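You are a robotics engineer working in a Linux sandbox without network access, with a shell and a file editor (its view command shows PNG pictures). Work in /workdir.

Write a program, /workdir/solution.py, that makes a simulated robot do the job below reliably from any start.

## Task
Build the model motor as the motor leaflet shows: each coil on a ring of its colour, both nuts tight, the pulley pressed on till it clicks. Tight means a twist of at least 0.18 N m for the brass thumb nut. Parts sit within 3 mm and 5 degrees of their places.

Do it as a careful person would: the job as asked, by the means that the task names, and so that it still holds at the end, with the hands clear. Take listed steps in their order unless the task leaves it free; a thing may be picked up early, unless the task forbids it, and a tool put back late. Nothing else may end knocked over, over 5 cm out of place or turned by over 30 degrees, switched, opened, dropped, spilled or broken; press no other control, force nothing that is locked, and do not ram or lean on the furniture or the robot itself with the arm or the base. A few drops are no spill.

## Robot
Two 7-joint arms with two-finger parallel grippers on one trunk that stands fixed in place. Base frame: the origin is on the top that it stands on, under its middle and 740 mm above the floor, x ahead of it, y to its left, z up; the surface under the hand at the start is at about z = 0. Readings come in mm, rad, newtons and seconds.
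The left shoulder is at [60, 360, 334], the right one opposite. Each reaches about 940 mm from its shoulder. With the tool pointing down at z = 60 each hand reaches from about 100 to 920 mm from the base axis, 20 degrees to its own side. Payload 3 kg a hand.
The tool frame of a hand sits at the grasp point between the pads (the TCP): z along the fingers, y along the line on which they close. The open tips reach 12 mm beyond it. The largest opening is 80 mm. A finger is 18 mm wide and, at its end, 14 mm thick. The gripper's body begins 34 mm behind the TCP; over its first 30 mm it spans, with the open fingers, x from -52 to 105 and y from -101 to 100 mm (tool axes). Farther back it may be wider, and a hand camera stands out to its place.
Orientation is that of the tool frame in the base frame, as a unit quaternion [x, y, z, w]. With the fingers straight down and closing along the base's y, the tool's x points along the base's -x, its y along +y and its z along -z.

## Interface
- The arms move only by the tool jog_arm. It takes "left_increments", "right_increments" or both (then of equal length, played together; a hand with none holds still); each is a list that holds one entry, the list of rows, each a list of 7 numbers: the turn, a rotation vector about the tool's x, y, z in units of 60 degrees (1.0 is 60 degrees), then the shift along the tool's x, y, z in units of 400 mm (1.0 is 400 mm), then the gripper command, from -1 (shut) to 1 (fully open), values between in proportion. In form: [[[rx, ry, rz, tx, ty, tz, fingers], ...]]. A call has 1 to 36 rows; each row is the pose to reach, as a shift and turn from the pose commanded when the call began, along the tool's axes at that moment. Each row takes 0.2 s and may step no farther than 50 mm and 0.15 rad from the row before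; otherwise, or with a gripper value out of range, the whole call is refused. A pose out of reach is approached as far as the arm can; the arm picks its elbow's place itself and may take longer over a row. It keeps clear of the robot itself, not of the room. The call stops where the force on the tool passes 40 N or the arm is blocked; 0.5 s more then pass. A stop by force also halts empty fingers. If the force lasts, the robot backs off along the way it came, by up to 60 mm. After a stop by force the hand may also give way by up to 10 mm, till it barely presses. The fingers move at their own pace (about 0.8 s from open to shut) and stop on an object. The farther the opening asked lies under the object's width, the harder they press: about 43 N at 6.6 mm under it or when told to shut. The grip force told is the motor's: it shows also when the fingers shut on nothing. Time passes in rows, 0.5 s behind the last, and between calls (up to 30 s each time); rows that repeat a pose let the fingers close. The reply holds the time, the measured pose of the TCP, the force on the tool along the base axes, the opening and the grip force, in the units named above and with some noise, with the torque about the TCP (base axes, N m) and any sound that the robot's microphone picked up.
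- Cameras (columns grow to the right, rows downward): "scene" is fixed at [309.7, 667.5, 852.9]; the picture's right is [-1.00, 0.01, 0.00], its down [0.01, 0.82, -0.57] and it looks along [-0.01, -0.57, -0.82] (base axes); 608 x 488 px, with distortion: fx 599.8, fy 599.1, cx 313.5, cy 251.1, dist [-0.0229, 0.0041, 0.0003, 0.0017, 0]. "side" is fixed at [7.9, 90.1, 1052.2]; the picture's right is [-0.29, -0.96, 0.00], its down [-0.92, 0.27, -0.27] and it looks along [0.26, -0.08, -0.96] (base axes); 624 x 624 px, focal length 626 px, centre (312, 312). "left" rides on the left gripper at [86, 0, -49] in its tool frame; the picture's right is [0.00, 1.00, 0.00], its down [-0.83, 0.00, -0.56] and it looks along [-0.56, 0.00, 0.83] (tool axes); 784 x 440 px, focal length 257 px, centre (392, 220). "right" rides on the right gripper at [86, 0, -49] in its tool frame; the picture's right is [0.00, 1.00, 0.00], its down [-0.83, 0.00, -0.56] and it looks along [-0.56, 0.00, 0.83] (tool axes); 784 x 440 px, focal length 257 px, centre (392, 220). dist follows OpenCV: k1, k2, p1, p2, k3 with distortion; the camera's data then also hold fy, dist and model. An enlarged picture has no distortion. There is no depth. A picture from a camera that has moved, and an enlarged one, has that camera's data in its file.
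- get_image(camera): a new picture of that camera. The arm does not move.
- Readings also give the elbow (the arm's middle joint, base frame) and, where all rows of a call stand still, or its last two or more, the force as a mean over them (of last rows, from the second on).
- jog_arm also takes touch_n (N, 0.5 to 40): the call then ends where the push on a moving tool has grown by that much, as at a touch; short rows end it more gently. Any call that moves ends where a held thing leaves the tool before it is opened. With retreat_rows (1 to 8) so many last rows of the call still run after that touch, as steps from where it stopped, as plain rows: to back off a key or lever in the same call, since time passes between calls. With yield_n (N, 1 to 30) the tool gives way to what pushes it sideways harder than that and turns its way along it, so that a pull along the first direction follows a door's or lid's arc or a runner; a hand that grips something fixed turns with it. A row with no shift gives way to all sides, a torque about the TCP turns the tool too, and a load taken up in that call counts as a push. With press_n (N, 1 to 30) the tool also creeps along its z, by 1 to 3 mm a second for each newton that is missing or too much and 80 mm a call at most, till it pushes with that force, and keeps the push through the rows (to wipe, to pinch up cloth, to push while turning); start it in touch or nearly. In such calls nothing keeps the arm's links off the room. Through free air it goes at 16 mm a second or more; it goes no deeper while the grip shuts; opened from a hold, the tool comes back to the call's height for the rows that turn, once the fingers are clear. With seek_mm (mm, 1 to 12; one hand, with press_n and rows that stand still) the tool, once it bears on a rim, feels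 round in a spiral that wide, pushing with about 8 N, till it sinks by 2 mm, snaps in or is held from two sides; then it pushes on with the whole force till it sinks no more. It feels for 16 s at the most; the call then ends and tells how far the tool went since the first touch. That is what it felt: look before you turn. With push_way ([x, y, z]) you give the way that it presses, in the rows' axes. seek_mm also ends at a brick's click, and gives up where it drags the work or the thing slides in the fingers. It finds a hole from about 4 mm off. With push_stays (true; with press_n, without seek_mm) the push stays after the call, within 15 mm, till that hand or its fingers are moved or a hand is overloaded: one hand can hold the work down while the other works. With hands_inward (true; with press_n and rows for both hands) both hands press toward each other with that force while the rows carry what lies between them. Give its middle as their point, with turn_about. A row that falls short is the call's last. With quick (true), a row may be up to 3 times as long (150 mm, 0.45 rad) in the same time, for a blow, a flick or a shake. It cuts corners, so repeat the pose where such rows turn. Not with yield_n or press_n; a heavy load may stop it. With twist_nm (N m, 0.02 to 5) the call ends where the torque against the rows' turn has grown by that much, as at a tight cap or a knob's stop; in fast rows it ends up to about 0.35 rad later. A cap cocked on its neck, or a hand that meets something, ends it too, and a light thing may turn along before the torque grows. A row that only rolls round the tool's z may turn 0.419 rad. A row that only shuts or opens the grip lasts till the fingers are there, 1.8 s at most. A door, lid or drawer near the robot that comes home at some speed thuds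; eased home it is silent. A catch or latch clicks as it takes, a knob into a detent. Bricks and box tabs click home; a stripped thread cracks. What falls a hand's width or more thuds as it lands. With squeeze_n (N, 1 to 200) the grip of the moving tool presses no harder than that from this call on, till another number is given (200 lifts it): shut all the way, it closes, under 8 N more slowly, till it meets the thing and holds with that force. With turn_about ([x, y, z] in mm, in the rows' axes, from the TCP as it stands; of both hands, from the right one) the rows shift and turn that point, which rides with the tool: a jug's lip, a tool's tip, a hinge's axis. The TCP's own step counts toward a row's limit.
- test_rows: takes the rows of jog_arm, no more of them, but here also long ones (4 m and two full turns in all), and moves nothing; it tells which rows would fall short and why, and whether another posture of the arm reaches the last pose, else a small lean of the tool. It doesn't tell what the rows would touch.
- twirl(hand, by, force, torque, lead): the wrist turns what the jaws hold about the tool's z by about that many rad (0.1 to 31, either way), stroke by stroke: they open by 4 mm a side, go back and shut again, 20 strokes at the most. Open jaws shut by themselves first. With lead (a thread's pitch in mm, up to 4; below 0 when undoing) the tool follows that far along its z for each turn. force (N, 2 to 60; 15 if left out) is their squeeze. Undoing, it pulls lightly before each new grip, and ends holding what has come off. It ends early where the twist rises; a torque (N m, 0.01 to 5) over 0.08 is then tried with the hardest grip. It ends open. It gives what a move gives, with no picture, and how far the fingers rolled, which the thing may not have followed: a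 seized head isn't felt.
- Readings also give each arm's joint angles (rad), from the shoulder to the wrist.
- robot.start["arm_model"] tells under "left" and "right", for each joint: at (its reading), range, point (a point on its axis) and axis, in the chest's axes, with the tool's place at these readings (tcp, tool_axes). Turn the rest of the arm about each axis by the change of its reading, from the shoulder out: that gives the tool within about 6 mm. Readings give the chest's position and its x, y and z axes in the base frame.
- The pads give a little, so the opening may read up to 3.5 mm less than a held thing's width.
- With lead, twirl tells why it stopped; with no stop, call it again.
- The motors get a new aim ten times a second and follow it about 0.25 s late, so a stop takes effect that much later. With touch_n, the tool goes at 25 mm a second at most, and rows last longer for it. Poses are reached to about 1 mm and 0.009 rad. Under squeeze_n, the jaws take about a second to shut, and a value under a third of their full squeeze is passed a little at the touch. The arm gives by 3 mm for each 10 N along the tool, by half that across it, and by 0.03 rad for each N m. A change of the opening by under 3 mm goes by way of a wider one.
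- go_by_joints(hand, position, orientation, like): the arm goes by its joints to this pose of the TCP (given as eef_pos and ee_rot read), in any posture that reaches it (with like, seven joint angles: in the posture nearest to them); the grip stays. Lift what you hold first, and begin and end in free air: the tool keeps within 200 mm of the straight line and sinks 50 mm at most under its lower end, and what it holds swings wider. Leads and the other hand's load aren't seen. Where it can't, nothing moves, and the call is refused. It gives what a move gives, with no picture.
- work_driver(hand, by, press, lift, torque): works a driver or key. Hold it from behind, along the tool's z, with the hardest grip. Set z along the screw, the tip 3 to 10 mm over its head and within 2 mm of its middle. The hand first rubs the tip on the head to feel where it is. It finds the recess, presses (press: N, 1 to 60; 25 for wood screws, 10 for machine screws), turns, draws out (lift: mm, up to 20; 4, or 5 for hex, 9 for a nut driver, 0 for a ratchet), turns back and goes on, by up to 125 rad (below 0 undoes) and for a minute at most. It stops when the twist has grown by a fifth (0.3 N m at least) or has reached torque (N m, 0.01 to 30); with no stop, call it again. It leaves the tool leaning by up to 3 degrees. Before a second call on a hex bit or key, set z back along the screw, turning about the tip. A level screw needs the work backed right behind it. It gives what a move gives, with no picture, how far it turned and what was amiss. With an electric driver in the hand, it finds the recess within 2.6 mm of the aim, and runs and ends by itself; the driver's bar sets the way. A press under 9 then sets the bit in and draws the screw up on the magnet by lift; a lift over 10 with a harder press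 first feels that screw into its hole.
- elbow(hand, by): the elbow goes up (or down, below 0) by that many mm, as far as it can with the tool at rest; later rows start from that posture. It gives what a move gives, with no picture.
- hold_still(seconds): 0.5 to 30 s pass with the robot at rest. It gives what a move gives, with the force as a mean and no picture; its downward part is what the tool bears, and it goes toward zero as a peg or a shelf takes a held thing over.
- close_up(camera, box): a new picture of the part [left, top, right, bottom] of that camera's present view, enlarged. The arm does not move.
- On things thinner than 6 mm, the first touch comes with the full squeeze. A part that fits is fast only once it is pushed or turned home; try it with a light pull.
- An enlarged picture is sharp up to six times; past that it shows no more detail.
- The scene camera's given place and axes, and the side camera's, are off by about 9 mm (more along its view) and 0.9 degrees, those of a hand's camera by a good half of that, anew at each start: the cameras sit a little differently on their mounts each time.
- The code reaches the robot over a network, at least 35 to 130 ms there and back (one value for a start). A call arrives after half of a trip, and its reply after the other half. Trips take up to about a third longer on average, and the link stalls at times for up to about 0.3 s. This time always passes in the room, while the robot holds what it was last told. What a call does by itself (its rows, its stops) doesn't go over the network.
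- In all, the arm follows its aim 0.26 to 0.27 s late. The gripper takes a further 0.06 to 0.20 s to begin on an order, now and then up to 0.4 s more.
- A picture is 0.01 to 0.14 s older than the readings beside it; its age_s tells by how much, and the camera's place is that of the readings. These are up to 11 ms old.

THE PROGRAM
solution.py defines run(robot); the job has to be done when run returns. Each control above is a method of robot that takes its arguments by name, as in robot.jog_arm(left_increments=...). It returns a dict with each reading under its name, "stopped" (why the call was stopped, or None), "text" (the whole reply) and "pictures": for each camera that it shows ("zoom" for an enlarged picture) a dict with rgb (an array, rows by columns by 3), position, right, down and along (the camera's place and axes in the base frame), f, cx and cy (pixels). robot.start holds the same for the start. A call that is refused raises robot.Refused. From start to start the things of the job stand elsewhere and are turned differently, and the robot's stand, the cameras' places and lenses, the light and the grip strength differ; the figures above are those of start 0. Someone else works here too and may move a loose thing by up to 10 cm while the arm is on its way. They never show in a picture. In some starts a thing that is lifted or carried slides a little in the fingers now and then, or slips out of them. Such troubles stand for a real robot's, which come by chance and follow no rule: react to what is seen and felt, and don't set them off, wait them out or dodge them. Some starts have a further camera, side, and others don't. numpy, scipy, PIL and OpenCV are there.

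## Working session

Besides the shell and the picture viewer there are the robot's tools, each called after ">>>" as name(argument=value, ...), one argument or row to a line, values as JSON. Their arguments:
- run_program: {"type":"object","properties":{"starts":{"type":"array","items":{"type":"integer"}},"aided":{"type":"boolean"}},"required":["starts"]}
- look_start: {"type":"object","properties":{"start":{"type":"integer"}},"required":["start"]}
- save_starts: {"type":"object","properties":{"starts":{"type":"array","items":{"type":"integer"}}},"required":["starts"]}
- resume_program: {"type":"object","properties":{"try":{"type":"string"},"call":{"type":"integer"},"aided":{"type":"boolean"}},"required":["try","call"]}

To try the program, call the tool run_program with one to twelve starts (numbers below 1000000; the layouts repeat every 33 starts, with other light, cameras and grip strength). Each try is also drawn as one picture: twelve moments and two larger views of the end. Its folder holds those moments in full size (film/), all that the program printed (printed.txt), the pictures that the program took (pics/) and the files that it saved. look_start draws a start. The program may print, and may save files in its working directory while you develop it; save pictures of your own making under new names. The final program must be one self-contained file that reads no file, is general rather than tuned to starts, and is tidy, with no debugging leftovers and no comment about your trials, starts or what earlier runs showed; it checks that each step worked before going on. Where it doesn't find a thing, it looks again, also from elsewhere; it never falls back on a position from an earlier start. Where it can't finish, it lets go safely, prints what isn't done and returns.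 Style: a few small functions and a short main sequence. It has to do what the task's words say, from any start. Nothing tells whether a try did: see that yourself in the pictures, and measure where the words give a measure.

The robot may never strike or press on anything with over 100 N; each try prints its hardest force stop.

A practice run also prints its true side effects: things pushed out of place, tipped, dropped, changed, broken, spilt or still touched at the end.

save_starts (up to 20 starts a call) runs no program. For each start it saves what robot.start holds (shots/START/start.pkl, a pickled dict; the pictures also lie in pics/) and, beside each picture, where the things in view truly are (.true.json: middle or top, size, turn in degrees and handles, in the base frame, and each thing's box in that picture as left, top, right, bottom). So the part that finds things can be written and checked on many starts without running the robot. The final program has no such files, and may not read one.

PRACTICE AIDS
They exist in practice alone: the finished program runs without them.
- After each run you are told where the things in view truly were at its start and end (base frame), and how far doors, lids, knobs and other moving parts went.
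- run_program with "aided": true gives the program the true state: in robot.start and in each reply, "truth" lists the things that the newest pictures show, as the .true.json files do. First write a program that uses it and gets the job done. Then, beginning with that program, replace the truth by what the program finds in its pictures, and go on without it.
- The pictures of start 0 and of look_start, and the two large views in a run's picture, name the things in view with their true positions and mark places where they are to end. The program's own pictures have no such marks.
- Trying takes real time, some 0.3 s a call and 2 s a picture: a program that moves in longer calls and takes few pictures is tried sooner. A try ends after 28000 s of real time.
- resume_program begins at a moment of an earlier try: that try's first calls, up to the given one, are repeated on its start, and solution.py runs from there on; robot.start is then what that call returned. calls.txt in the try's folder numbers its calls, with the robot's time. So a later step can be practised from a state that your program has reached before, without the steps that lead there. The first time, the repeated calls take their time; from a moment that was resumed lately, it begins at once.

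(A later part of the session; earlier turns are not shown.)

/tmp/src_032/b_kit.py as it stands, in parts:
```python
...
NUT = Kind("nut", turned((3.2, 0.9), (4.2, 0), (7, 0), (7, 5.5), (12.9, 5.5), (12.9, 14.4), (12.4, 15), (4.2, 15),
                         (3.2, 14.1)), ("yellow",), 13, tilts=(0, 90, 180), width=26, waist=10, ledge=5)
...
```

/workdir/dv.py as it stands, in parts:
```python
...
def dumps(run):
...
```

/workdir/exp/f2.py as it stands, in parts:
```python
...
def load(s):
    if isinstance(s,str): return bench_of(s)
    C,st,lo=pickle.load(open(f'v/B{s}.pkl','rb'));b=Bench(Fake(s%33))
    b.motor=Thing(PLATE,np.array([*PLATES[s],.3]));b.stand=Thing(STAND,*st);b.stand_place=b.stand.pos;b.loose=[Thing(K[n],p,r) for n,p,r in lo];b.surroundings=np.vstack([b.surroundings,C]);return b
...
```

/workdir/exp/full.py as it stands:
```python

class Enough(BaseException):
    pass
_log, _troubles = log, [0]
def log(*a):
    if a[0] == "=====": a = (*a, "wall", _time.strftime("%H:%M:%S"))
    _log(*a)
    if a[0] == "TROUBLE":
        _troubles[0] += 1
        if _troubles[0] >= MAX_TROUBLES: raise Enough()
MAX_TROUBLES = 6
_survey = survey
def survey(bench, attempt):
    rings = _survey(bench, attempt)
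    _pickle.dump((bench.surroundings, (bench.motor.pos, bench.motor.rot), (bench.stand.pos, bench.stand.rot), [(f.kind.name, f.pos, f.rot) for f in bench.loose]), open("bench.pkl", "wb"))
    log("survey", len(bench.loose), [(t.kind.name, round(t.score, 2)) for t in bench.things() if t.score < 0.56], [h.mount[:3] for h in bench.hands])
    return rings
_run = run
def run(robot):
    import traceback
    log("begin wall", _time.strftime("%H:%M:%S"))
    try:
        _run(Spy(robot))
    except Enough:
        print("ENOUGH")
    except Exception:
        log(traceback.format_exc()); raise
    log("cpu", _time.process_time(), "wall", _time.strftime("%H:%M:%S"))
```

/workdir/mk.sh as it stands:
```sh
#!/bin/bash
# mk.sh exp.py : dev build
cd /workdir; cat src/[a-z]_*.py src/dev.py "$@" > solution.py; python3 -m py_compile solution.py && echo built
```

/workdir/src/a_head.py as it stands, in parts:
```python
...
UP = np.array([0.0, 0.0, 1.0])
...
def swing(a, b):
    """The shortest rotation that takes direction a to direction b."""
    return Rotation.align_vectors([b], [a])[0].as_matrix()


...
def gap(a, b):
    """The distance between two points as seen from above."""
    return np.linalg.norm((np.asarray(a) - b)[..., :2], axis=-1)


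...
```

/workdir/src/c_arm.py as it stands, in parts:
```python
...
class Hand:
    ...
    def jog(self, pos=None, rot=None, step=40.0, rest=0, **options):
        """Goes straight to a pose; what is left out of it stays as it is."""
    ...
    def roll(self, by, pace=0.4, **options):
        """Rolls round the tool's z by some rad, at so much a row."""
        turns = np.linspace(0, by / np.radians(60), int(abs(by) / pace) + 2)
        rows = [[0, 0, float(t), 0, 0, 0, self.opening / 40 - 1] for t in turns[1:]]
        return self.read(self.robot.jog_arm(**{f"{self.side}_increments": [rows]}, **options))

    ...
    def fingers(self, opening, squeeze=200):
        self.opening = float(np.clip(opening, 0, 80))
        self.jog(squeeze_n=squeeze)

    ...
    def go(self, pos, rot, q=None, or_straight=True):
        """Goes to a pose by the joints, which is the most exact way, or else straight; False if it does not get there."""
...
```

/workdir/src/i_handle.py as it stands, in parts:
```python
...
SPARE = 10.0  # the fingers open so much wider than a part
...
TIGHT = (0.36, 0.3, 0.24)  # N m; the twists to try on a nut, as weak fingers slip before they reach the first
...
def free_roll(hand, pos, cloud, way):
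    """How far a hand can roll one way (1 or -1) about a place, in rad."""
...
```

```bash
cd /workdir; sed -n 770,830p runs/035_start254/log.txt | cut -c1-250
```

```text
  #754 t906.5 jog_arm l [0. 0. 0.] {'squeeze_n': 200} -> [313.2, -155.8, 106.3] F[0.3, 0.7, 0.1] T0.0 w36.1 g0.0  
  #755 t909.3 jog_arm l [0 0 0]  -> [313.5, -156.0, 105.9] F[0.3, -0.2, 0.2] T-0.03 w36.1 g0.1  
  #756 t910.1 go_by_joints l   -> [312.8, -156.6, 107.3] F[0.2, -0.9, 0.8] T-0.04 w36.1 g0.1 dq 0.00 
  #757 t911.1 jog_arm l [0. 0. 0.] {'squeeze_n': 200} -> [312.7, -156.1, 107.3] F[-0.8, 0.6, 1.3] T0.05 w24.6 g40.2  
  #758 t911.8 jog_arm l [-0.  0.  1.]  -> [312.7, -156.1, 107.3] F[-1.5, 1.7, 4.2] T0.04 w24.6 g39.9  
  #759 t918.3 jog_arm l [0 0 0] {'twist_nm': 0.36} -> [312.9, -155.6, 106.6] F[1.0, 0.0, -0.2] T-0.02 w24.7 g40.1  ['stopped in row 19 (left hand): the torque grew by the amount asked; the commanded pose is now the measured one']
   stroke 0.36 4.2 stopped in row 19 (l [ 0.   0.5 -0.7]
  #760 t919.8 jog_arm l [0. 0. 0.] {'squeeze_n': 200} -> [312.9, -155.6, 106.5] F[0.1, -0.1, 1.2] T0.03 w35.3 g0.1  
  #761 t920.7 jog_arm l [ -0.1  -0.5 -25.7]  -> [312.3, -156.7, 131.7] F[1.4, 0.0, 0.7] T-0.01 w35.3 g0.0  
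  #762 get_image l  pic 124 
   motor [314.7 -71.9  -0.2] [ 1.  -0.8  0. ] -0.7 0.71
   sits [ 0.1 -0.6  0.7] 0.1 0.79 0.79
===== pulley 762 wall 05:39:41
  #764 t923.8 jog_arm l [0. 0. 0.] {'squeeze_n': 200} -> [312.8, -156.7, 131.9] F[0.4, 0.5, -0.5] T0.01 w43.6 g0.1  
  #765 t924.8 go_by_joints l   -> [369.5, -157.2, 132.2] F[0.5, 0.1, -0.1] T0.0 w43.6 g0.0 dq 0.01 
  #766 t929.4 go_by_joints l   -> [442.7, 19.3, 103.7] F[-0.2, -0.7, 0.1] T0.04 w43.6 g0.0 dq 0.03 
   plan left  tilt 0 cost 11 open 44.0 [442.3  19.5   8. ] wrist 0
  #768 t932.0 jog_arm l [ 0.  0. 50.] {'touch_n': 8} -> [441.9, 19.7, 54.1] F[-0.2, -0.2, -0.3] T-0.02 w43.6 g0.0  
  #769 close_up l {'box': [256, 180, 529, 333]} pic 125 
   close look pulley [-0.1  0.3 -0. ] 0 0.89
  #770 t933.1 go_by_joints l   -> [441.9, 19.6, 38.9] F[-0.9, 0.0, 0.2] T0.01 w43.6 g0.0 dq 0.04 
  #771 t934.8 jog_arm l [ 0.  0. 25.] {'touch_n': 8} -> [442.0, 20.1, 21.9] F[-0.2, -0.5, 0.2] T0.0 w43.6 g0.1  ['stopped in row 3 (left hand): TOUCH']
TROUBLE the hand did not get all the way 
  #772 t935.8 jog_arm l [0. 0. 0.] {'squeeze_n': 200} -> [441.4, 19.3, 22.2] F[0.1, 0.5, 0.8] T-0.02 w53.7 g0.1  
  #773 t942.2 jog_arm l [   0.     0.  -148.1] {'touch_n': 15} -> [442.0, 20.8, 170.1] F[0.2, -0.3, -0.7] T-0.01 w53.7 g0.0  
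  #775 t943.5 jog_arm l [0. 0. 0.] {'squeeze_n': 200} -> [441.9, 20.8, 170.2] F[-0.5, -0.7, 0.0] T0.01 w79.3 g0.0  
  #776 t945.9 go_by_joints l   -> [370.9, -1.3, 280.7] F[0.9, -0.5, 0.0] T-0.03 w79.3 g0.1 dq 0.01 
  #777 t947.7 go_by_joints l   -> [299.9, -23.8, 392.0] F[-0.2, 0.0, -0.1] T-0.01 w79.3 g0.1 dq 0.14 
  #779 get_image l  pic 126 
  #780 close_up l {'box': [197, 110, 586, 329]} pic 127 
  #782 t949.3 go_by_joints l   -> [380.3, 76.6, 391.2] F[0.8, 0.2, 0.2] T0.0 w79.3 g0.0 dq 0.01 
  #784 get_image l  pic 128 
  #785 close_up l {'box': [197, 110, 587, 329]} pic 129 
  #787 t951.2 go_by_joints l   -> [259.3, 175.7, 391.2] F[0.3, -0.6, 0.1] T0.03 w79.3 g0.1 dq 0.02 
  #789 get_image l  pic 130 
  #790 close_up l {'box': [197, 110, 587, 329]} pic 131 
  #792 t952.8 go_by_joints l   -> [339.7, 276.1, 391.7] F[0.4, -0.9, -0.2] T0.01 w79.3 g0.2 dq 0.01 
  #794 get_image l  pic 132 
  #795 close_up l {'box': [197, 110, 587, 329]} pic 133 
  #796 t955.3 go_by_joints l   -> [290.8, 516.7, 386.4] F[1.0, -0.4, 0.0] T0.02 w79.3 g0.0 dq 0.01 
  #797 t957.5 go_by_joints l   -> [149.4, 750.6, 379.7] F[0.5, -0.1, -0.2] T0.0 w79.3 g0.2 dq 0.00 
  #799 t958.7 jog_arm r [0. 0. 0.] {'squeeze_n': 200} -> [150.0, -749.9, 379.9] F[0.9, -0.1, 0.0] T-0.01 w80.0 g0.1  
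  #800 t960.7 go_by_joints r   -> [215.3, -612.8, 385.5] F[0.5, -0.6, -0.1] T-0.01 w80.0 g0.0 dq 0.02 
  #801 t962.6 go_by_joints r   -> [280.5, -476.1, 391.0] F[-0.5, 0.5, -0.5] T0.04 w80.0 g0.0 dq 0.00 
  #803 get_image r  pic 134 
  #804 close_up r {'box': [197, 111, 587, 330]} pic 135 
  #806 t964.5 go_by_joints r   -> [409.9, -375.8, 390.7] F[-0.3, 0.0, 0.2] T0.0 w80.0 g0.0 dq 0.00 
  #808 get_image r  pic 136 
  #809 close_up r {'box': [196, 109, 587, 329]} pic 137 
  #811 t966.0 go_by_joints r   -> [340.0, -275.6, 391.6] F[-1.2, 0.5, 0.6] T0.02 w80.0 g0.2 dq 0.01 
  #813 get_image r  pic 138 
  #814 close_up r {'box': [198, 110, 588, 329]} pic 139 
  #816 t967.6 go_by_joints r   -> [259.6, -175.8, 391.1] F[-0.1, -0.1, -0.2] T0.02 w80.0 g0.0 dq 0.03 
  #818 get_image r  pic 140 
  #819 close_up r {'box': [197, 110, 588, 329]} pic 141 
  #821 t969.5 go_by_joints r   -> [380.6, -75.9, 391.2] F[0.1, -0.3, -0.2] T0.01 w80.0 g0.0 dq 0.01 
  #823 get_image r  pic 142 
  #824 close_up r {'box': [197, 110, 588, 329]} pic 143 
  #826 t970.9 go_by_joints r   -> [299.7, 24.1, 391.0] F[0.3, -0.2, 0.7] T0.02 w80.0 g0.1 dq 0.15 
  #828 get_image r  pic 144 
  #829 close_up r {'box': [197, 110, 588, 329]} pic 145 
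```

```bash
cd /workdir; ls shots/0 shots/0/pics 2>/dev/null | head -30; python3 - <<'E'
import json,glob
f=sorted(glob.glob('shots/0/**/*scene*.true.json',recursive=True))[0]
d=json.load(open(f))
print(type(d))
for t in (d if isinstance(d,list) else d.get('things',d)):
    s=json.dumps(t)
    if 'nut' in s or 'pulley' in s or 'rotor' in s: print(s)
E
sed -n 540,605p runs/035_start249/log.txt | cut -c1-230
```

```text
shots/0:
pics
start.pkl

shots/0/pics:
000_left.json
000_left.png
000_left.true.json
000_right.json
000_right.png
000_right.true.json
000_scene.json
000_scene.png
000_scene.true.json
000_side.json
000_side.png
000_side.true.json
<class 'dict'>
{"name": "magnet rotor", "centre": [342.0, -253.0, 56.0], "size": [116.0, 116.0, 104.0], "yaw": -84.0, "tilt": 0, "foot_top_z": [4.0, 108.0], "box": [261, 73, 321, 123]}
{"name": "brass thumb nut", "centre": [197.0, 35.0, 8.0], "size": [26.0, 26.0, 15.0], "yaw": -42.0, "tilt": 0, "foot_top_z": [0.0, 15.0], "box": [367, 221, 383, 236]}
{"name": "brass thumb nut", "centre": [436.0, 1.0, 8.0], "size": [26.0, 26.0, 15.0], "yaw": -90.0, "tilt": 0, "foot_top_z": [0.0, 15.0], "box": [229, 207, 245, 222]}
{"name": "belt pulley", "centre": [251.0, 396.0, 8.0], "size": [34.0, 34.0, 16.0], "yaw": 7.0, "tilt": 0, "foot_top_z": [0.0, 16.0], "box": [341, 426, 367, 454]}
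  #525 t693.0 jog_arm l [0. 0. 0.] {'squeeze_n': 15} -> [313.0, -81.1, 107.0] F[0.7, -0.8, -0.9] T-0.01 w25.1 g12.8  
  #526 t693.8 jog_arm l [-0.  0.  1.]  -> [313.0, -81.1, 107.0] F[0.0, -0.6, 0.3] T0.02 w25.1 g13.3  
  #527 t696.6 jog_arm l [0 0 0] {'twist_nm': 0.1} -> [311.1, -80.3, 106.6] F[-1.3, 1.4, 1.5] T0.08 w25.1 g13.2  ['stopped in row 11 (left hand): the torque grew by the amount asked; the commanded pose is now the measured one']
   stroke 0.1 4.2 stopped in row 11 (l [-1.8  0.8 -0.6]
  #528 t697.8 jog_arm l [0. 0. 0.] {'squeeze_n': 200} -> [311.1, -80.3, 106.6] F[0.0, 0.6, 0.5] T0.03 w36.0 g0.1  
  #529 t700.4 jog_arm l [0 0 0]  -> [310.9, -79.8, 106.9] F[-0.1, -0.6, -0.6] T-0.02 w36.0 g0.1  
  #530 t701.3 go_by_joints l   -> [313.6, -81.2, 106.9] F[-0.1, 0.4, -0.4] T0.01 w36.0 g0.0 dq 0.01 
  #531 t702.5 jog_arm l [0. 0. 0.] {'squeeze_n': 200} -> [313.3, -80.7, 106.7] F[0.3, 2.1, 0.1] T0.0 w24.9 g22.8  
  #532 t703.4 jog_arm l [ 0. -0.  1.]  -> [313.3, -80.7, 106.7] F[-1.1, 3.6, -0.4] T0.07 w24.9 g23.4  
  #533 t710.3 jog_arm l [0 0 0] {'twist_nm': 0.36} -> [312.5, -81.7, 106.1] F[0.0, 0.3, 3.2] T0.21 w24.9 g23.0  
   stroke 0.36 4.4 None [-0.4 -0.6 -1.1]
  #534 t711.9 jog_arm l [0. 0. 0.] {'squeeze_n': 200} -> [312.7, -81.5, 105.3] F[0.4, 0.5, 0.1] T-0.01 w35.9 g0.1  
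  #535 t713.1 jog_arm l [0 0 0]  -> [312.7, -80.7, 106.7] F[-0.1, 0.2, 0.9] T-0.01 w35.9 g0.0  
  #536 t714.0 go_by_joints l   -> [312.7, -80.8, 106.7] F[0.0, -1.0, -0.6] T0.05 w35.9 g0.1 dq 0.00 
  #537 t715.0 jog_arm l [0. 0. 0.] {'squeeze_n': 200} -> [312.6, -80.4, 107.5] F[-1.2, 2.4, -0.3] T-0.05 w24.8 g22.8  
  #538 t715.9 jog_arm l [0. 0. 1.]  -> [312.6, -80.4, 107.5] F[-4.0, 5.2, 3.9] T0.0 w24.8 g22.9  
  #539 t722.4 jog_arm l [0 0 0] {'twist_nm': 0.3} -> [312.7, -81.2, 106.5] F[2.5, -2.1, 0.4] T0.1 w25.1 g23.1  
   stroke 0.3 4.8 None [-0.2 -0.1 -0.7]
  #540 t723.4 jog_arm l [0. 0. 0.] {'squeeze_n': 200} -> [312.8, -80.3, 106.1] F[-0.6, -0.1, -0.6] T-0.01 w36.2 g0.2  
  #541 t724.7 jog_arm l [0 0 0]  -> [313.0, -81.5, 106.7] F[0.1, 0.3, 0.2] T0.03 w36.2 g0.0  
  #542 t725.5 go_by_joints l   -> [312.9, -81.6, 106.8] F[-0.7, 0.0, 0.2] T-0.02 w36.2 g0.1 dq 0.00 
  #543 t726.8 jog_arm l [0. 0. 0.] {'squeeze_n': 200} -> [312.1, -80.3, 107.5] F[-1.1, 1.1, 0.9] T0.0 w25.1 g23.5  
  #544 t727.6 jog_arm l [ 0. -0.  1.]  -> [312.1, -80.3, 107.5] F[-3.0, 3.4, 3.3] T-0.01 w25.1 g22.5  
  #545 t729.3 jog_arm l [0 0 0] {'twist_nm': 0.24} -> [312.1, -80.4, 107.2] F[0.8, -1.4, -0.7] T-0.08 w24.9 g23.1  ['stopped in row 5 (left hand): the torque grew by the amount asked; the commanded pose is now the measured one']
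   stroke 0.24 4.8 stopped in row 5 (le [-0.8  0.7 -0. ]
  #546 t730.9 jog_arm l [0. 0. 0.] {'squeeze_n': 200} -> [312.1, -80.4, 107.1] F[0.3, -0.7, -0.2] T0.0 w36.0 g0.1  
  #547 t732.4 jog_arm l [0 0 0]  -> [311.9, -81.1, 107.0] F[0.3, -0.3, 0.1] T-0.02 w36.0 g0.1  
  #548 t733.2 go_by_joints l   -> [312.8, -81.4, 106.7] F[-0.9, 0.6, -0.3] T-0.02 w36.0 g0.0 dq 0.00 
  #549 t734.3 jog_arm l [0. 0. 0.] {'squeeze_n': 200} -> [312.0, -81.1, 106.9] F[-1.8, 1.2, 0.4] T0.01 w25.3 g23.4  
  #550 t735.4 jog_arm l [0 0 0]  -> [311.8, -81.4, 107.0] F[-3.3, 2.0, -0.1] T0.13 w25.3 g23.1  
  #551 t736.8 hold_still r  {'seconds': 0.8} -> [150.2, -750.2, 380.1] F[-0.3, -0.7, 0.2] T-0.02 w20.9 g0.0  
  #552 t737.8 jog_arm l [0 0 0]  -> [311.8, -81.6, 106.9] F[-7.1, 0.2, 0.8] T0.16 w25.3 g22.7  
  #553 t739.3 hold_still r  {'seconds': 0.8} -> [150.2, -750.2, 380.1] F[-0.6, -0.1, 0.3] T-0.02 w20.9 g0.1  
  #554 t740.4 jog_arm l [0 0 0]  -> [311.8, -81.5, 106.9] F[-4.1, 0.0, -0.6] T0.17 w25.3 g23.7  
  #555 t741.8 hold_still r  {'seconds': 0.8} -> [150.2, -750.2, 380.1] F[-0.4, 1.0, -0.1] T0.01 w20.9 g0.1  
  #556 t742.9 jog_arm l [0 0 0]  -> [311.8, -81.6, 106.9] F[-5.1, 0.0, 0.5] T0.09 w25.3 g23.0  
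  #557 t744.3 hold_still r  {'seconds': 0.8} -> [150.2, -750.3, 380.1] F[-0.2, -0.5, 0.6] T0.01 w20.9 g0.1  
  #558 t745.3 jog_arm l [0 0 0]  -> [311.9, -81.3, 107.0] F[-3.2, -0.1, -0.3] T0.08 w25.2 g22.5  
  #559 t746.8 hold_still r  {'seconds': 0.8} -> [150.2, -750.2, 380.1] F[-0.4, -0.4, -0.4] T0.0 w20.9 g0.1  
  #560 t747.8 jog_arm l [0 0 0]  -> [312.1, -81.0, 107.0] F[-4.3, 1.7, 0.2] T0.05 w25.1 g23.2  
  #561 t749.3 hold_still r  {'seconds': 0.8} -> [150.2, -750.3, 380.1] F[0.7, -0.7, -0.4] T0.01 w20.9 g0.0  
  #562 t750.3 jog_arm l [0 0 0]  -> [312.0, -81.1, 107.0] F[-4.5, 0.6, -0.6] T0.02 w24.8 g22.8  
  #563 t751.7 hold_still r  {'seconds': 0.8} -> [150.2, -750.3, 380.1] F[0.4, -0.2, -0.2] T-0.05 w20.9 g0.2  
  #564 t752.8 jog_arm l [0 0 0]  -> [312.1, -80.9, 107.0] F[-5.4, 1.6, -0.1] T-0.05 w24.7 g23.3  
  #565 t754.2 hold_still r  {'seconds': 0.8} -> [150.2, -750.3, 380.1] F[0.0, 0.1, -0.3] T0.03 w20.9 g0.2  
  #566 t755.3 jog_arm l [0 0 0]  -> [312.1, -81.0, 107.1] F[-4.9, 0.1, 0.7] T0.1 w24.7 g23.2  
  #567 t756.7 hold_still r  {'seconds': 0.8} -> [150.2, -750.3, 380.1] F[-0.7, 1.1, 0.8] T0.0 w20.9 g0.0  
  #568 t757.8 jog_arm l [0 0 0]  -> [311.9, -81.2, 107.0] F[-4.0, 3.5, 1.5] T0.19 w24.8 g22.2  
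  #569 t759.2 hold_still r  {'seconds': 0.8} -> [150.1, -750.3, 380.1] F[-1.2, 0.5, 1.1] T0.03 w20.9 g0.1  
  #570 t760.2 jog_arm l [0 0 0]  -> [311.8, -81.3, 107.0] F[-5.7, -0.2, 0.5] T0.24 w24.7 g23.1  
  #571 t761.7 hold_still r  {'seconds': 0.8} -> [150.2, -750.2, 380.1] F[0.6, 0.1, 0.6] T0.01 w20.9 g0.0  
  #572 t762.8 jog_arm l [0 0 0]  -> [311.9, -81.2, 106.9] F[-5.3, 2.4, 0.0] T0.17 w25.1 g23.0  
  #573 t764.2 hold_still r  {'seconds': 0.8} -> [150.2, -750.2, 380.1] F[-0.1, 0.6, -1.3] T0.0 w20.9 g0.0  
  #574 t765.3 jog_arm l [0 0 0]  -> [312.0, -81.1, 106.9] F[-3.2, 1.5, 0.2] T0.22 w25.1 g23.0  
  #575 t766.7 hold_still r  {'seconds': 0.8} -> [150.2, -750.2, 380.1] F[-0.3, 0.2, -0.4] T0.0 w20.9 g0.1  
  #576 t767.8 jog_arm l [0 0 0]  -> [312.1, -81.0, 106.8] F[-5.0, 0.8, 0.0] T0.13 w25.2 g22.8  
  #577 t769.2 hold_still r  {'seconds': 0.8} -> [150.2, -750.2, 380.1] F[-0.3, -0.1, 0.1] T0.01 w20.9 g0.1  
  #578 t770.3 jog_arm l [0 0 0]  -> [312.4, -80.8, 106.8] F[-4.9, 4.3, 1.1] T0.12 w25.3 g22.8  
  #579 t771.7 hold_still r  {'seconds': 0.8} -> [150.2, -750.2, 380.1] F[0.2, -0.2, 0.5] T-0.01 w20.9 g0.0  
  #580 t772.8 jog_arm l [0 0 0]  -> [312.4, -80.7, 106.6] F[-4.3, 3.9, 0.2] T0.19 w25.3 g22.8  
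  #581 t774.3 hold_still r  {'seconds': 0.8} -> [150.2, -750.2, 380.1] F[-0.8, 0.3, 0.0] T-0.03 w20.9 g0.1  
   STATIC 22.9 [0.05, 0.1, -0.02, 0.1, 0.02, -0.08, -0.05, -0.03, 0.02, 0.09, 0.15, 0.12, 0.13, 0.12, 0.05, 0.07]
  #582 t775.3 jog_arm l [0. 0. 0.] {'squeeze_n': 200} -> [313.2, -81.1, 107.0] F[0.8, -0.8, 0.5] T-0.01 w36.3 g0.1  
  #583 t776.4 jog_arm l [ -0.1  -0.5 -25.6]  -> [313.2, -81.7, 131.9] F[-0.8, 0.1, -0.1] T-0.01 w36.3 g0.1  
  #584 get_image l  pic 97 
   motor [ 311.6 -165.7   -0.2] [0.2 0.4 0.1] -0.98 0.67
```

```bash
cd /workdir; grep -n '"truth"' exp/*.py | head -5; cat exp/nuts.py exp/skip.py
```

```text
_leaflet = leaflet
def leaflet(rings):
    return [s for s in _leaflet(rings) if s.kind in (SPACER, BRIDGE, NUT)]
MAX_TROUBLES = 3

# development: take the survey from an earlier run of the same start
import os as _os, glob as _glob, json as _json
def _earlier(bench):
    here = np.array(bench.hands[0].robot.start["left_eef_pos"])
    me = bench.hands[0].robot.start["pictures"]["left"]
    for f in sorted(_glob.glob("/workdir/runs/*/bench.pkl"))[::-1]:
        d = _os.path.dirname(f)
        j = _glob.glob(d + "/pics/000_left.json")
        if j and _os.path.exists(d + "/dumps.pkl") and np.allclose(_json.load(open(j[0]))["position"], me["position"], atol=0.06):
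            return d
_full_survey = survey
def survey(bench, attempt):
    d = _earlier(bench)
    if not d: return _full_survey(bench, attempt)
    log("survey from", d)
    K = {k.name: k for k in PARTS}
    C, m, s, loose = _pickle.load(open(d + "/bench.pkl", "rb"))
    bench.surroundings = np.vstack([bench.surroundings, C[int(np.flatnonzero(C[:, 2] == 400)[-1]) + 1:]])
    bench.motor, bench.stand, bench.loose = Thing(PLATE, *m), Thing(STAND, *s), [Thing(K[n], p, r) for n, p, r in loose]
    bench.stand_place = bench.stand.pos
    for sp in bench.parts(SPACER):
        if bench.stand.covers(sp.pos): bench.stand = bench.stand.plus(PEG.at(sp.within(bench.stand.pos, bench.stand.rot).pos))
    for tag, vs, ts in _pickle.load(open(d + "/dumps.pkl", "rb")):
        h = bench.hands[vs[0]["side"] == "right"]; h.mount, h.white = vs[0]["mount"], vs[0]["white"]
    for hand in bench.hands:
        hand.jog(np.array([min(hand.pos[0], 520), hand.pos[1], 400.0]))
    return ["yellow", "blue", "red"] * 2
```

```bash
cd /workdir; cat > exp/measure.py <<'E'

_stroke = stroke
_measured = []
def nut_yaw(hand, pos):
    r = hand.robot.get_image(camera=hand.side)
    t = r.get("truth") or []
    t = t.get("things", t) if isinstance(t, dict) else t
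    return [(x["yaw"], x["centre"][2]) for x in t if isinstance(x, dict) and "nut" in x.get("name", "") and gap(x["centre"], pos) < 20]
def firm(hand, pos, cloud, twist, pace, by=0.8):
    hand.roll(max(free_roll(hand, pos, cloud, -1), -by - 0.1))
    hand.go(pos, swing(hand.rot[:, 2], -UP) @ hand.rot); hand.fingers(0); hand.jog(pos - UP); before = hand.rot
    r = hand.roll(by, pace, twist_nm=twist); g = r[hand.side + "_grip_force"]
    rolled = np.degrees(Rotation.from_matrix(before.T @ hand.rot).as_rotvec()[2])
    hand.fingers(NUT.width + SPARE)
    log("   YAW firm", twist, pace, "met" if r["stopped"] else "slip", "rolled", round(rolled), "grip", g, nut_yaw(hand, pos))
def stroke(hand, pos, cloud, twist):
    met = _stroke(hand, pos, cloud, twist)
    try:
        if met or twist in TIGHT: log("   YAW", twist, met, nut_yaw(hand, pos))
        if met and twist == 0.1 and not _measured:
            _measured.append(1)
            for t in (0.12, 0.15, 0.18, 0.21, 0.24): firm(hand, pos, cloud, t, 0.025)
        if met and twist in TIGHT:
            firm(hand, pos, cloud, 0.45, 0.04)
            firm(hand, pos, cloud, 0.36, 0.3, 1.5)
    except (KeyError, TypeError, AttributeError):
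        log("MEASURE", __import__("traceback").format_exc())
    return met
E
./mk.sh exp/full.py exp/measure.py
```

```text
built
```

>>> run_program(
  starts=[259,261,263,253,265,284],
  aided=true,
)

```text
start 259: the program ran to its end; ended at 999 s after 804 calls; force stops 0; side effects: none; picture: runs/036_start259/film.png
truly, at the start (base frame, mm): red coil middle [457.0, 135.0, 12.0], turned 103.0 degrees; yellow coil middle [204.0, 111.0, 12.0], turned -81.0 degrees; blue coil middle [442.0, -34.0, 12.0], turned -34.0 degrees; red coil middle [163.0, 193.0, 12.0], turned -8.0 degrees; yellow coil middle [313.0, 237.0, 12.0], turned 10.0 degrees; blue coil middle [153.0, 105.0, 12.0], turned -92.0 degrees; spacer tube middle [277.0, -363.0, 50.0], turned -84.0 degrees; spacer tube middle [381.0, -216.0, 50.0], turned -84.0 degrees; bronze bush middle [377.0, -429.0, 9.0], turned -47.0 degrees; magnet rotor middle [369.0, -314.0, 56.0], turned -84.0 degrees; bearing bridge middle [540.0, 260.0, 5.0], turned -7.0 degrees; bronze bush middle [183.0, -407.0, 9.0], turned 119.0 degrees; brass thumb nut middle [184.0, -22.0, 8.0], turned 72.0 degrees; brass thumb nut middle [397.0, 252.0, 8.0], turned 167.0 degrees; belt pulley middle [347.0, 138.0, 8.0], turned 157.0 degrees; motor leaflet middle [596.0, -164.0, 133.0], turned -85.0 degrees
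truly, at the end (base frame, mm): red coil middle [294.0, -33.0, 32.0], turned 177.0 degrees; yellow coil middle [359.0, -71.0, 32.0], turned 143.0 degrees; blue coil middle [292.0, -109.0, 32.0], turned -49.0 degrees; red coil middle [337.0, -109.0, 32.0], turned -44.0 degrees; yellow coil middle [271.0, -70.0, 32.0], turned 26.0 degrees; blue coil middle [337.0, -33.0, 32.0], turned 178.0 degrees; spacer tube middle [314.0, -157.0, 50.0], turned -9.0 degrees; spacer tube middle [315.0, 15.0, 50.0], turned -129.0 degrees; bronze bush middle [315.0, -71.0, 21.0], turned 102.0 degrees; magnet rotor middle [315.0, -72.0, 66.0], turned -85.0 degrees; bearing bridge middle [314.0, -72.0, 85.0], turned -91.0 degrees; bronze bush middle [315.0, -71.0, 91.0], turned -122.0 degrees; brass thumb nut middle [314.0, -157.0, 97.0], turned 43.0 degrees; brass thumb nut middle [316.0, 15.0, 97.0], turned 106.0 degrees; belt pulley middle [315.0, -72.0, 114.0], turned 170.0 degrees; blue knurled nut middle [175.0, -854.0, 91.0], turned -90.0 degrees
putting on the red coil, attempt 1: it slipped out of the fingers
The motor is built.

start 261: the program ran to its end; ended at 970 s after 800 calls; force stops 0; side effects: none; picture: runs/036_start261/film.png
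truly, at the start (base frame, mm): red coil middle [286.0, 305.0, 12.0], turned 53.0 degrees; yellow coil middle [174.0, 436.0, 12.0], turned 40.0 degrees; blue coil middle [430.0, 167.0, 12.0], turned 133.0 degrees; red coil middle [144.0, 239.0, 12.0], turned 127.0 degrees; yellow coil middle [197.0, 157.0, 12.0], turned 159.0 degrees; blue coil middle [288.0, 405.0, 12.0], turned 165.0 degrees; spacer tube middle [251.0, -226.0, 50.0], turned -89.0 degrees; spacer tube middle [366.0, -88.0, 50.0], turned -89.0 degrees; bronze bush middle [172.0, 66.0, 9.0], turned -34.0 degrees; magnet rotor middle [422.0, -213.0, 52.0], turned 98.0 degrees; bearing bridge middle [393.0, 364.0, 5.0], turned -74.0 degrees; bronze bush middle [194.0, -26.0, 9.0], turned -132.0 degrees; brass thumb nut middle [430.0, 8.0, 8.0], turned -151.0 degrees; brass thumb nut middle [292.0, 457.0, 8.0], turned -175.0 degrees; belt pulley middle [538.0, 454.0, 8.0], turned -2.0 degrees; motor leaflet middle [583.0, 179.0, 133.0], turned -88.0 degrees
truly, at the end (base frame, mm): red coil middle [293.0, 168.0, 32.0], turned 8.0 degrees; yellow coil middle [271.0, 130.0, 32.0], turned -141.0 degrees; blue coil middle [337.0, 168.0, 32.0], turned 132.0 degrees; red coil middle [336.0, 92.0, 32.0], turned -128.0 degrees; yellow coil middle [358.0, 130.0, 32.0], turned 26.0 degrees; blue coil middle [293.0, 92.0, 32.0], turned 15.0 degrees; spacer tube middle [315.0, 44.0, 50.0], turned -29.0 degrees; spacer tube middle [315.0, 216.0, 50.0], turned -128.0 degrees; bronze bush middle [314.0, 130.0, 91.0], turned -65.0 degrees; magnet rotor middle [315.0, 130.0, 66.0], turned 159.0 degrees; bearing bridge middle [314.0, 130.0, 85.0], turned -90.0 degrees; bronze bush middle [315.0, 130.0, 21.0],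 turned -133.0 degrees; brass thumb nut middle [315.0, 216.0, 97.0], turned -164.0 degrees; brass thumb nut middle [314.0, 44.0, 97.0], turned -128.0 degrees; belt pulley middle [315.0, 130.0, 114.0], turned -122.0 degrees; blue knurled nut middle [175.0, -746.0, 91.0], turned -90.0 degrees
truly, parts that move: press lever turns from 0 (shut) to 90 (open) degrees: -0 at the start, -0 to -0 on the way, -0 at the end
The motor is built.

start 263: the program ran to its end; ended at 919 s after 740 calls; force stops 0; side effects: none; picture: runs/036_start263/film.png
truly, at the start (base frame, mm): red coil middle [261.0, 169.0, 12.0], turned 104.0 degrees; yellow coil middle [453.0, -9.0, 12.0], turned -175.0 degrees; blue coil middle [181.0, 230.0, 12.0], turned 125.0 degrees; red coil middle [167.0, -8.0, 12.0], turned -72.0 degrees; yellow coil middle [335.0, 240.0, 12.0], turned 66.0 degrees; blue coil middle [200.0, 161.0, 12.0], turned -51.0 degrees; spacer tube middle [236.0, -370.0, 50.0], turned -90.0 degrees; spacer tube middle [354.0, -233.0, 50.0], turned -90.0 degrees; bronze bush middle [217.0, -426.0, 9.0], turned -126.0 degrees; magnet rotor middle [413.0, -360.0, 52.0], turned 179.0 degrees; bearing bridge middle [457.0, 271.0, 5.0], turned 105.0 degrees; bronze bush middle [448.0, -200.0, 9.0], turned -20.0 degrees; brass thumb nut middle [266.0, 284.0, 8.0], turned -136.0 degrees; brass thumb nut middle [97.0, 198.0, 8.0], turned -52.0 degrees; belt pulley middle [328.0, 124.0, 8.0], turned -151.0 degrees; motor leaflet middle [602.0, -95.0, 133.0], turned -88.0 degrees
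truly, at the end (base frame, mm): red coil middle [335.0, -107.0, 32.0], turned 28.0 degrees; yellow coil middle [270.0, -68.0, 32.0], turned -146.0 degrees; blue coil middle [292.0, -107.0, 32.0], turned 109.0 degrees; red coil middle [293.0, -31.0, 32.0], turned -87.0 degrees; yellow coil middle [357.0, -70.0, 32.0], turned 61.0 degrees; blue coil middle [337.0, -32.0, 32.0], turned 38.0 degrees; spacer tube middle [313.0, -155.0, 50.0], turned -137.0 degrees; spacer tube middle [316.0, 17.0, 50.0], turned -127.0 degrees; bronze bush middle [314.0, -69.0, 91.0], turned 39.0 degrees; magnet rotor middle [314.0, -69.0, 66.0], turned -136.0 degrees; bearing bridge middle [314.0, -69.0, 85.0], turned 89.0 degrees; bronze bush middle [314.0, -69.0, 21.0], turned -37.0 degrees; brass thumb nut middle [315.0, 17.0, 97.0], turned 99.0 degrees; brass thumb nut middle [312.0, -155.0, 97.0], turned -12.0 degrees; belt pulley middle [314.0, -69.0, 114.0], turned -152.0 degrees; blue knurled nut middle [175.0, -854.0, 91.0], turned -90.0 degrees
The motor is built.

start 253: the program ran to its end; ended at 1312 s after 1111 calls; force stops 0; side effects: none; picture: runs/036_start253/film.png
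truly, at the start (base frame, mm): red coil middle [140.0, -65.0, 12.0], turned -44.0 degrees; yellow coil middle [135.0, -517.0, 12.0], turned -63.0 degrees; blue coil middle [305.0, -198.0, 12.0], turned -33.0 degrees; red coil middle [351.0, -53.0, 12.0], turned 127.0 degrees; yellow coil middle [279.0, -122.0, 12.0], turned -137.0 degrees; blue coil middle [18.0, -228.0, 12.0], turned 145.0 degrees; spacer tube middle [224.0, -761.0, 50.0], turned -93.0 degrees; spacer tube middle [349.0, -632.0, 50.0], turned -93.0 degrees; bronze bush middle [369.0, -432.0, 9.0], turned 58.0 degrees; magnet rotor middle [40.0, -625.0, 52.0], turned 102.0 degrees; bearing bridge middle [389.0, -232.0, 5.0], turned -90.0 degrees; bronze bush middle [417.0, -486.0, 12.0], turned -115.0 degrees; brass thumb nut middle [71.0, -194.0, 8.0], turned 89.0 degrees; brass thumb nut middle [383.0, -470.0, 8.0], turned 75.0 degrees; belt pulley middle [231.0, -258.0, 8.0], turned -84.0 degrees; motor leaflet middle [550.0, -457.0, 133.0], turned -94.0 degrees
truly, at the end (base frame, mm): red coil middle [288.0, -337.0, 32.0], turned 63.0 degrees; yellow coil middle [267.0, -375.0, 32.0], turned -1.0 degrees; blue coil middle [332.0, -335.0, 32.0], turned -28.0 degrees; red coil middle [334.0, -411.0, 32.0], turned -142.0 degrees; yellow coil middle [355.0, -372.0, 32.0], turned -29.0 degrees; blue coil middle [290.0, -412.0, 32.0], turned -29.0 degrees; spacer tube middle [314.0, -460.0, 50.0], turned -63.0 degrees; spacer tube middle [308.0, -288.0, 50.0], turned -1.0 degrees; bronze bush middle [311.0, -374.0, 21.0], turned 47.0 degrees; magnet rotor middle [311.0, -374.0, 66.0], turned 121.0 degrees; bearing bridge middle [311.0, -374.0, 85.0], turned -88.0 degrees; bronze bush middle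 [418.0, -486.0, 12.0], turned -116.0 degrees; brass thumb nut middle [71.0, -194.0, 8.0], turned 89.0 degrees; brass thumb nut middle [403.0, -468.0, 8.0], turned 77.0 degrees; belt pulley middle [234.0, -244.0, 8.0], turned -75.0 degrees; motor base middle [311.0, -374.0, 50.0], turned -88.0 degrees
putting on the rotor, attempt 1: the base plate is not where it was
putting on the spacer, attempt 1: it is not on its seat
putting on the spacer, attempt 1: it is not on its seat
putting on the bush, attempt 1: it is not to be seen
putting on the bush, attempt 2: it is not to be seen
putting on the bush, attempt 3: it is not to be seen
ENOUGH

start 265: the program ran to its end; ended at 1089 s after 934 calls; force stops 0; side effects: mm bush on the floor; picture: runs/036_start265/film.png
truly, at the start (base frame, mm): red coil middle [97.0, 182.0, 12.0], turned 55.0 degrees; yellow coil middle [288.0, 271.0, 12.0], turned 32.0 degrees; blue coil middle [149.0, 32.0, 12.0], turned -26.0 degrees; red coil middle [180.0, 242.0, 12.0], turned -52.0 degrees; yellow coil middle [287.0, 189.0, 12.0], turned 68.0 degrees; blue coil middle [253.0, 367.0, 12.0], turned -75.0 degrees; spacer tube middle [269.0, -302.0, 50.0], turned -105.0 degrees; spacer tube middle [417.0, -201.0, 50.0], turned -105.0 degrees; bronze bush middle [145.0, -193.0, 9.0], turned -179.0 degrees; magnet rotor middle [372.0, -288.0, 56.0], turned -105.0 degrees; bearing bridge middle [457.0, 197.0, 5.0], turned -95.0 degrees; bronze bush middle [299.0, -101.0, 9.0], turned -88.0 degrees; brass thumb nut middle [376.0, 168.0, 8.0], turned 170.0 degrees; brass thumb nut middle [533.0, 323.0, 8.0], turned -128.0 degrees; belt pulley middle [199.0, 156.0, 8.0], turned 7.0 degrees; motor leaflet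 middle [607.0, 43.0, 133.0], turned -88.0 degrees
truly, at the end (base frame, mm): red coil middle [269.0, 48.0, 32.0], turned 63.0 degrees; yellow coil middle [328.0, -1.0, 32.0], turned -124.0 degrees; blue coil middle [312.0, 41.0, 32.0], turned -151.0 degrees; red coil middle [301.0, -34.0, 32.0], turned -19.0 degrees; yellow coil middle [242.0, 13.0, 32.0], turned 29.0 degrees; blue coil middle [258.0, -28.0, 32.0], turned -99.0 degrees; spacer tube middle [272.0, -78.0, 50.0], turned -139.0 degrees; spacer tube middle [298.0, 91.0, 50.0], turned -151.0 degrees; magnet rotor middle [285.0, 7.0, 66.0], turned -99.0 degrees; bearing bridge middle [406.0, 87.0, 18.0], turned -128.0 degrees; bronze bush middle [285.0, 6.0, 21.0], turned 19.0 degrees; brass thumb nut middle [376.0, 168.0, 8.0], turned 170.0 degrees; brass thumb nut middle [533.0, 323.0, 8.0], turned -128.0 degrees; belt pulley middle [199.0, 156.0, 8.0], turned 7.0 degrees; motor base middle [285.0, 7.0, 50.0], turned -99.0 degrees; motor leaflet middle [619.0, -71.0, 133.0], turned -91.0 degrees
putting on the bush, attempt 1: it slipped out of the fingers
putting on the bush, attempt 2: it slipped out of the fingers
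putting on the bush, attempt 3: the hand did not get all the way
putting on the bush, attempt 4: the hand did not get all the way
putting on the bush, attempt 5: the hand did not get all the way
putting on the bridge, attempt 1: it slipped out of the fingers
ENOUGH

start 284: the program ran to its end; ended at 1042 s after 843 calls; force stops 0; side effects: none; picture: runs/036_start284/film.png
truly, at the start (base frame, mm): red coil middle [429.0, -7.0, 12.0], turned -94.0 degrees; yellow coil middle [438.0, 48.0, 12.0], turned 10.0 degrees; blue coil middle [162.0, 48.0, 12.0], turned 20.0 degrees; red coil middle [398.0, 236.0, 12.0], turned 5.0 degrees; yellow coil middle [221.0, 249.0, 12.0], turned 37.0 degrees; blue coil middle [203.0, 409.0, 12.0], turned 62.0 degrees; spacer tube middle [296.0, -271.0, 50.0], turned -88.0 degrees; spacer tube middle [409.0, -130.0, 50.0], turned -88.0 degrees; bronze bush middle [240.0, -125.0, 12.0], turned -83.0 degrees; magnet rotor middle [438.0, -346.0, 44.0], turned 21.0 degrees; bearing bridge middle [504.0, 407.0, 5.0], turned -113.0 degrees; bronze bush middle [295.0, -326.0, 9.0], turned 175.0 degrees; brass thumb nut middle [327.0, 187.0, 8.0], turned 23.0 degrees; brass thumb nut middle [241.0, 194.0, 8.0], turned 98.0 degrees; belt pulley middle [440.0, 117.0, 8.0], turned 163.0 degrees; motor leaflet middle [593.0, 35.0, 133.0], turned -93.0 degrees
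truly, at the end (base frame, mm): red coil middle [336.0, -9.0, 32.0], turned -5.0 degrees; yellow coil middle [359.0, 29.0, 32.0], turned 38.0 degrees; blue coil middle [337.0, 67.0, 32.0], turned -40.0 degrees; red coil middle [293.0, 67.0, 32.0], turned -73.0 degrees; yellow coil middle [271.0, 30.0, 32.0], turned -39.0 degrees; blue coil middle [292.0, -8.0, 32.0], turned -129.0 degrees; spacer tube middle [314.0, -57.0, 50.0], turned -6.0 degrees; spacer tube middle [315.0, 115.0, 50.0], turned -46.0 degrees; bronze bush middle [315.0, 29.0, 91.0], turned -166.0 degrees; magnet rotor middle [314.0, 29.0, 66.0], turned 161.0 degrees; bearing bridge middle [314.0, 29.0, 85.0], turned -90.0 degrees; bronze bush middle [315.0, 29.0, 21.0], turned -109.0 degrees; brass thumb nut middle [314.0, -57.0, 97.0], turned -29.0 degrees; brass thumb nut middle [315.0, 115.0, 97.0], turned 33.0 degrees; belt pulley middle [314.0, 29.0, 114.0], turned 27.0 degrees; blue knurled nut middle [175.0, -754.0, 91.0], turned -90.0 degrees
putting on the yellow coil, attempt 1: it is no longer where it was
The motor is built.
```

```bash
cd /workdir; grep "YAW\|MEASURE" runs/036_*/log.txt | sed 's/runs.036_start//; s/log.txt://' | cut -c1-160
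```

```text
259/   YAW 0.1 True [(137.0, 97.0)]
259/   YAW firm 0.12 0.025 met rolled 10 grip 27.8 [(128.0, 97.0)]
259/   YAW firm 0.15 0.025 met rolled 5 grip 28.0 [(122.0, 97.0)]
259/   YAW firm 0.18 0.025 met rolled 2 grip 28.0 [(120.0, 97.0)]
259/   YAW firm 0.21 0.025 met rolled 1 grip 27.5 [(119.0, 97.0)]
259/   YAW firm 0.24 0.025 met rolled 2 grip 28.5 [(117.0, 97.0)]
259/   YAW 0.36 True [(111.0, 97.0)]
259/   YAW firm 0.45 0.04 slip rolled 45 grip 27.8 [(109.0, 97.0)]
259/   YAW firm 0.36 0.3 met rolled 47 grip 27.1 [(107.0, 97.0)]
259/   YAW 0.1 True [(61.0, 97.0)]
259/   YAW 0.36 True [(46.0, 97.0)]
259/   YAW firm 0.45 0.04 slip rolled 46 grip 27.5 [(43.0, 97.0)]
259/   YAW firm 0.36 0.3 met rolled 25 grip 27.7 [(43.0, 97.0)]
261/   YAW 0.1 True [(-151.0, 97.0)]
261/   YAW firm 0.12 0.025 met rolled 0 grip 28.9 [(-153.0, 97.0)]
261/   YAW firm 0.15 0.025 met rolled 1 grip 29.0 [(-153.0, 97.0)]
261/   YAW firm 0.18 0.025 met rolled 7 grip 28.7 [(-152.0, 97.0)]
261/   YAW firm 0.21 0.025 met rolled 1 grip 28.9 [(-154.0, 97.0)]
261/   YAW firm 0.24 0.025 met rolled 18 grip 29.3 [(-155.0, 97.0)]
261/   YAW 0.36 False [(-162.0, 97.0)]
261/   YAW 0.3 True [(-162.0, 97.0)]
261/   YAW firm 0.45 0.04 slip rolled 46 grip 28.9 [(-164.0, 97.0)]
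261/   YAW firm 0.36 0.3 slip rolled 86 grip 28.9 [(-164.0, 97.0)]
261/   YAW 0.1 True [(-111.0, 97.0)]
261/   YAW 0.36 False [(-126.0, 97.0)]
261/   YAW 0.3 True [(-126.0, 97.0)]
261/   YAW firm 0.45 0.04 slip rolled 46 grip 28.9 [(-128.0, 97.0)]
261/   YAW firm 0.36 0.3 slip rolled 86 grip 29.0 [(-128.0, 97.0)]
263/   YAW 0.1 True [(125.0, 97.0)]
263/   YAW firm 0.12 0.025 met rolled 2 grip 38.2 [(123.0, 97.0)]
263/   YAW firm 0.15 0.025 met rolled 0 grip 38.0 [(122.0, 97.0)]
263/   YAW firm 0.18 0.025 met rolled 7 grip 38.1 [(116.0, 97.0)]
263/   YAW firm 0.21 0.025 met rolled 7 grip 37.3 [(115.0, 97.0)]
263/   YAW firm 0.24 0.025 met rolled 1 grip 38.0 [(115.0, 97.0)]
263/   YAW 0.36 True [(106.0, 97.0)]
263/   YAW firm 0.45 0.04 slip rolled 45 grip 38.1 [(101.0, 97.0)]
263/   YAW firm 0.36 0.3 met rolled 21 grip 38.0 [(100.0, 97.0)]
263/   YAW 0.1 True [(15.0, 97.0)]
263/   YAW 0.36 True [(-3.0, 97.0)]
263/   YAW firm 0.45 0.04 met rolled 31 grip 38.5 [(-9.0, 97.0)]
263/   YAW firm 0.36 0.3 met rolled 28 grip 38.0 [(-12.0, 97.0)]
284/   YAW 0.1 True [(57.0, 97.0)]
284/   YAW firm 0.12 0.025 met rolled 1 grip 44.9 [(56.0, 97.0)]
284/   YAW firm 0.15 0.025 met rolled 1 grip 44.9 [(55.0, 97.0)]
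284/   YAW firm 0.18 0.025 met rolled 5 grip 45.1 [(55.0, 97.0)]
284/   YAW firm 0.21 0.025 met rolled 6 grip 45.2 [(49.0, 97.0)]
284/   YAW firm 0.24 0.025 met rolled 1 grip 44.7 [(47.0, 97.0)]
284/   YAW 0.36 True [(43.0, 97.0)]
284/   YAW firm 0.45 0.04 met rolled 6 grip 45.1 [(39.0, 97.0)]
284/   YAW firm 0.36 0.3 met rolled 14 grip 45.0 [(33.0, 97.0)]
284/   YAW 0.1 True [(10.0, 97.0)]
284/   YAW 0.36 True [(-16.0, 97.0)]
284/   YAW firm 0.45 0.04 met rolled 9 grip 45.0 [(-21.0, 97.0)]
284/   YAW firm 0.36 0.3 met rolled 7 grip 44.5 [(-29.0, 97.0)]
```

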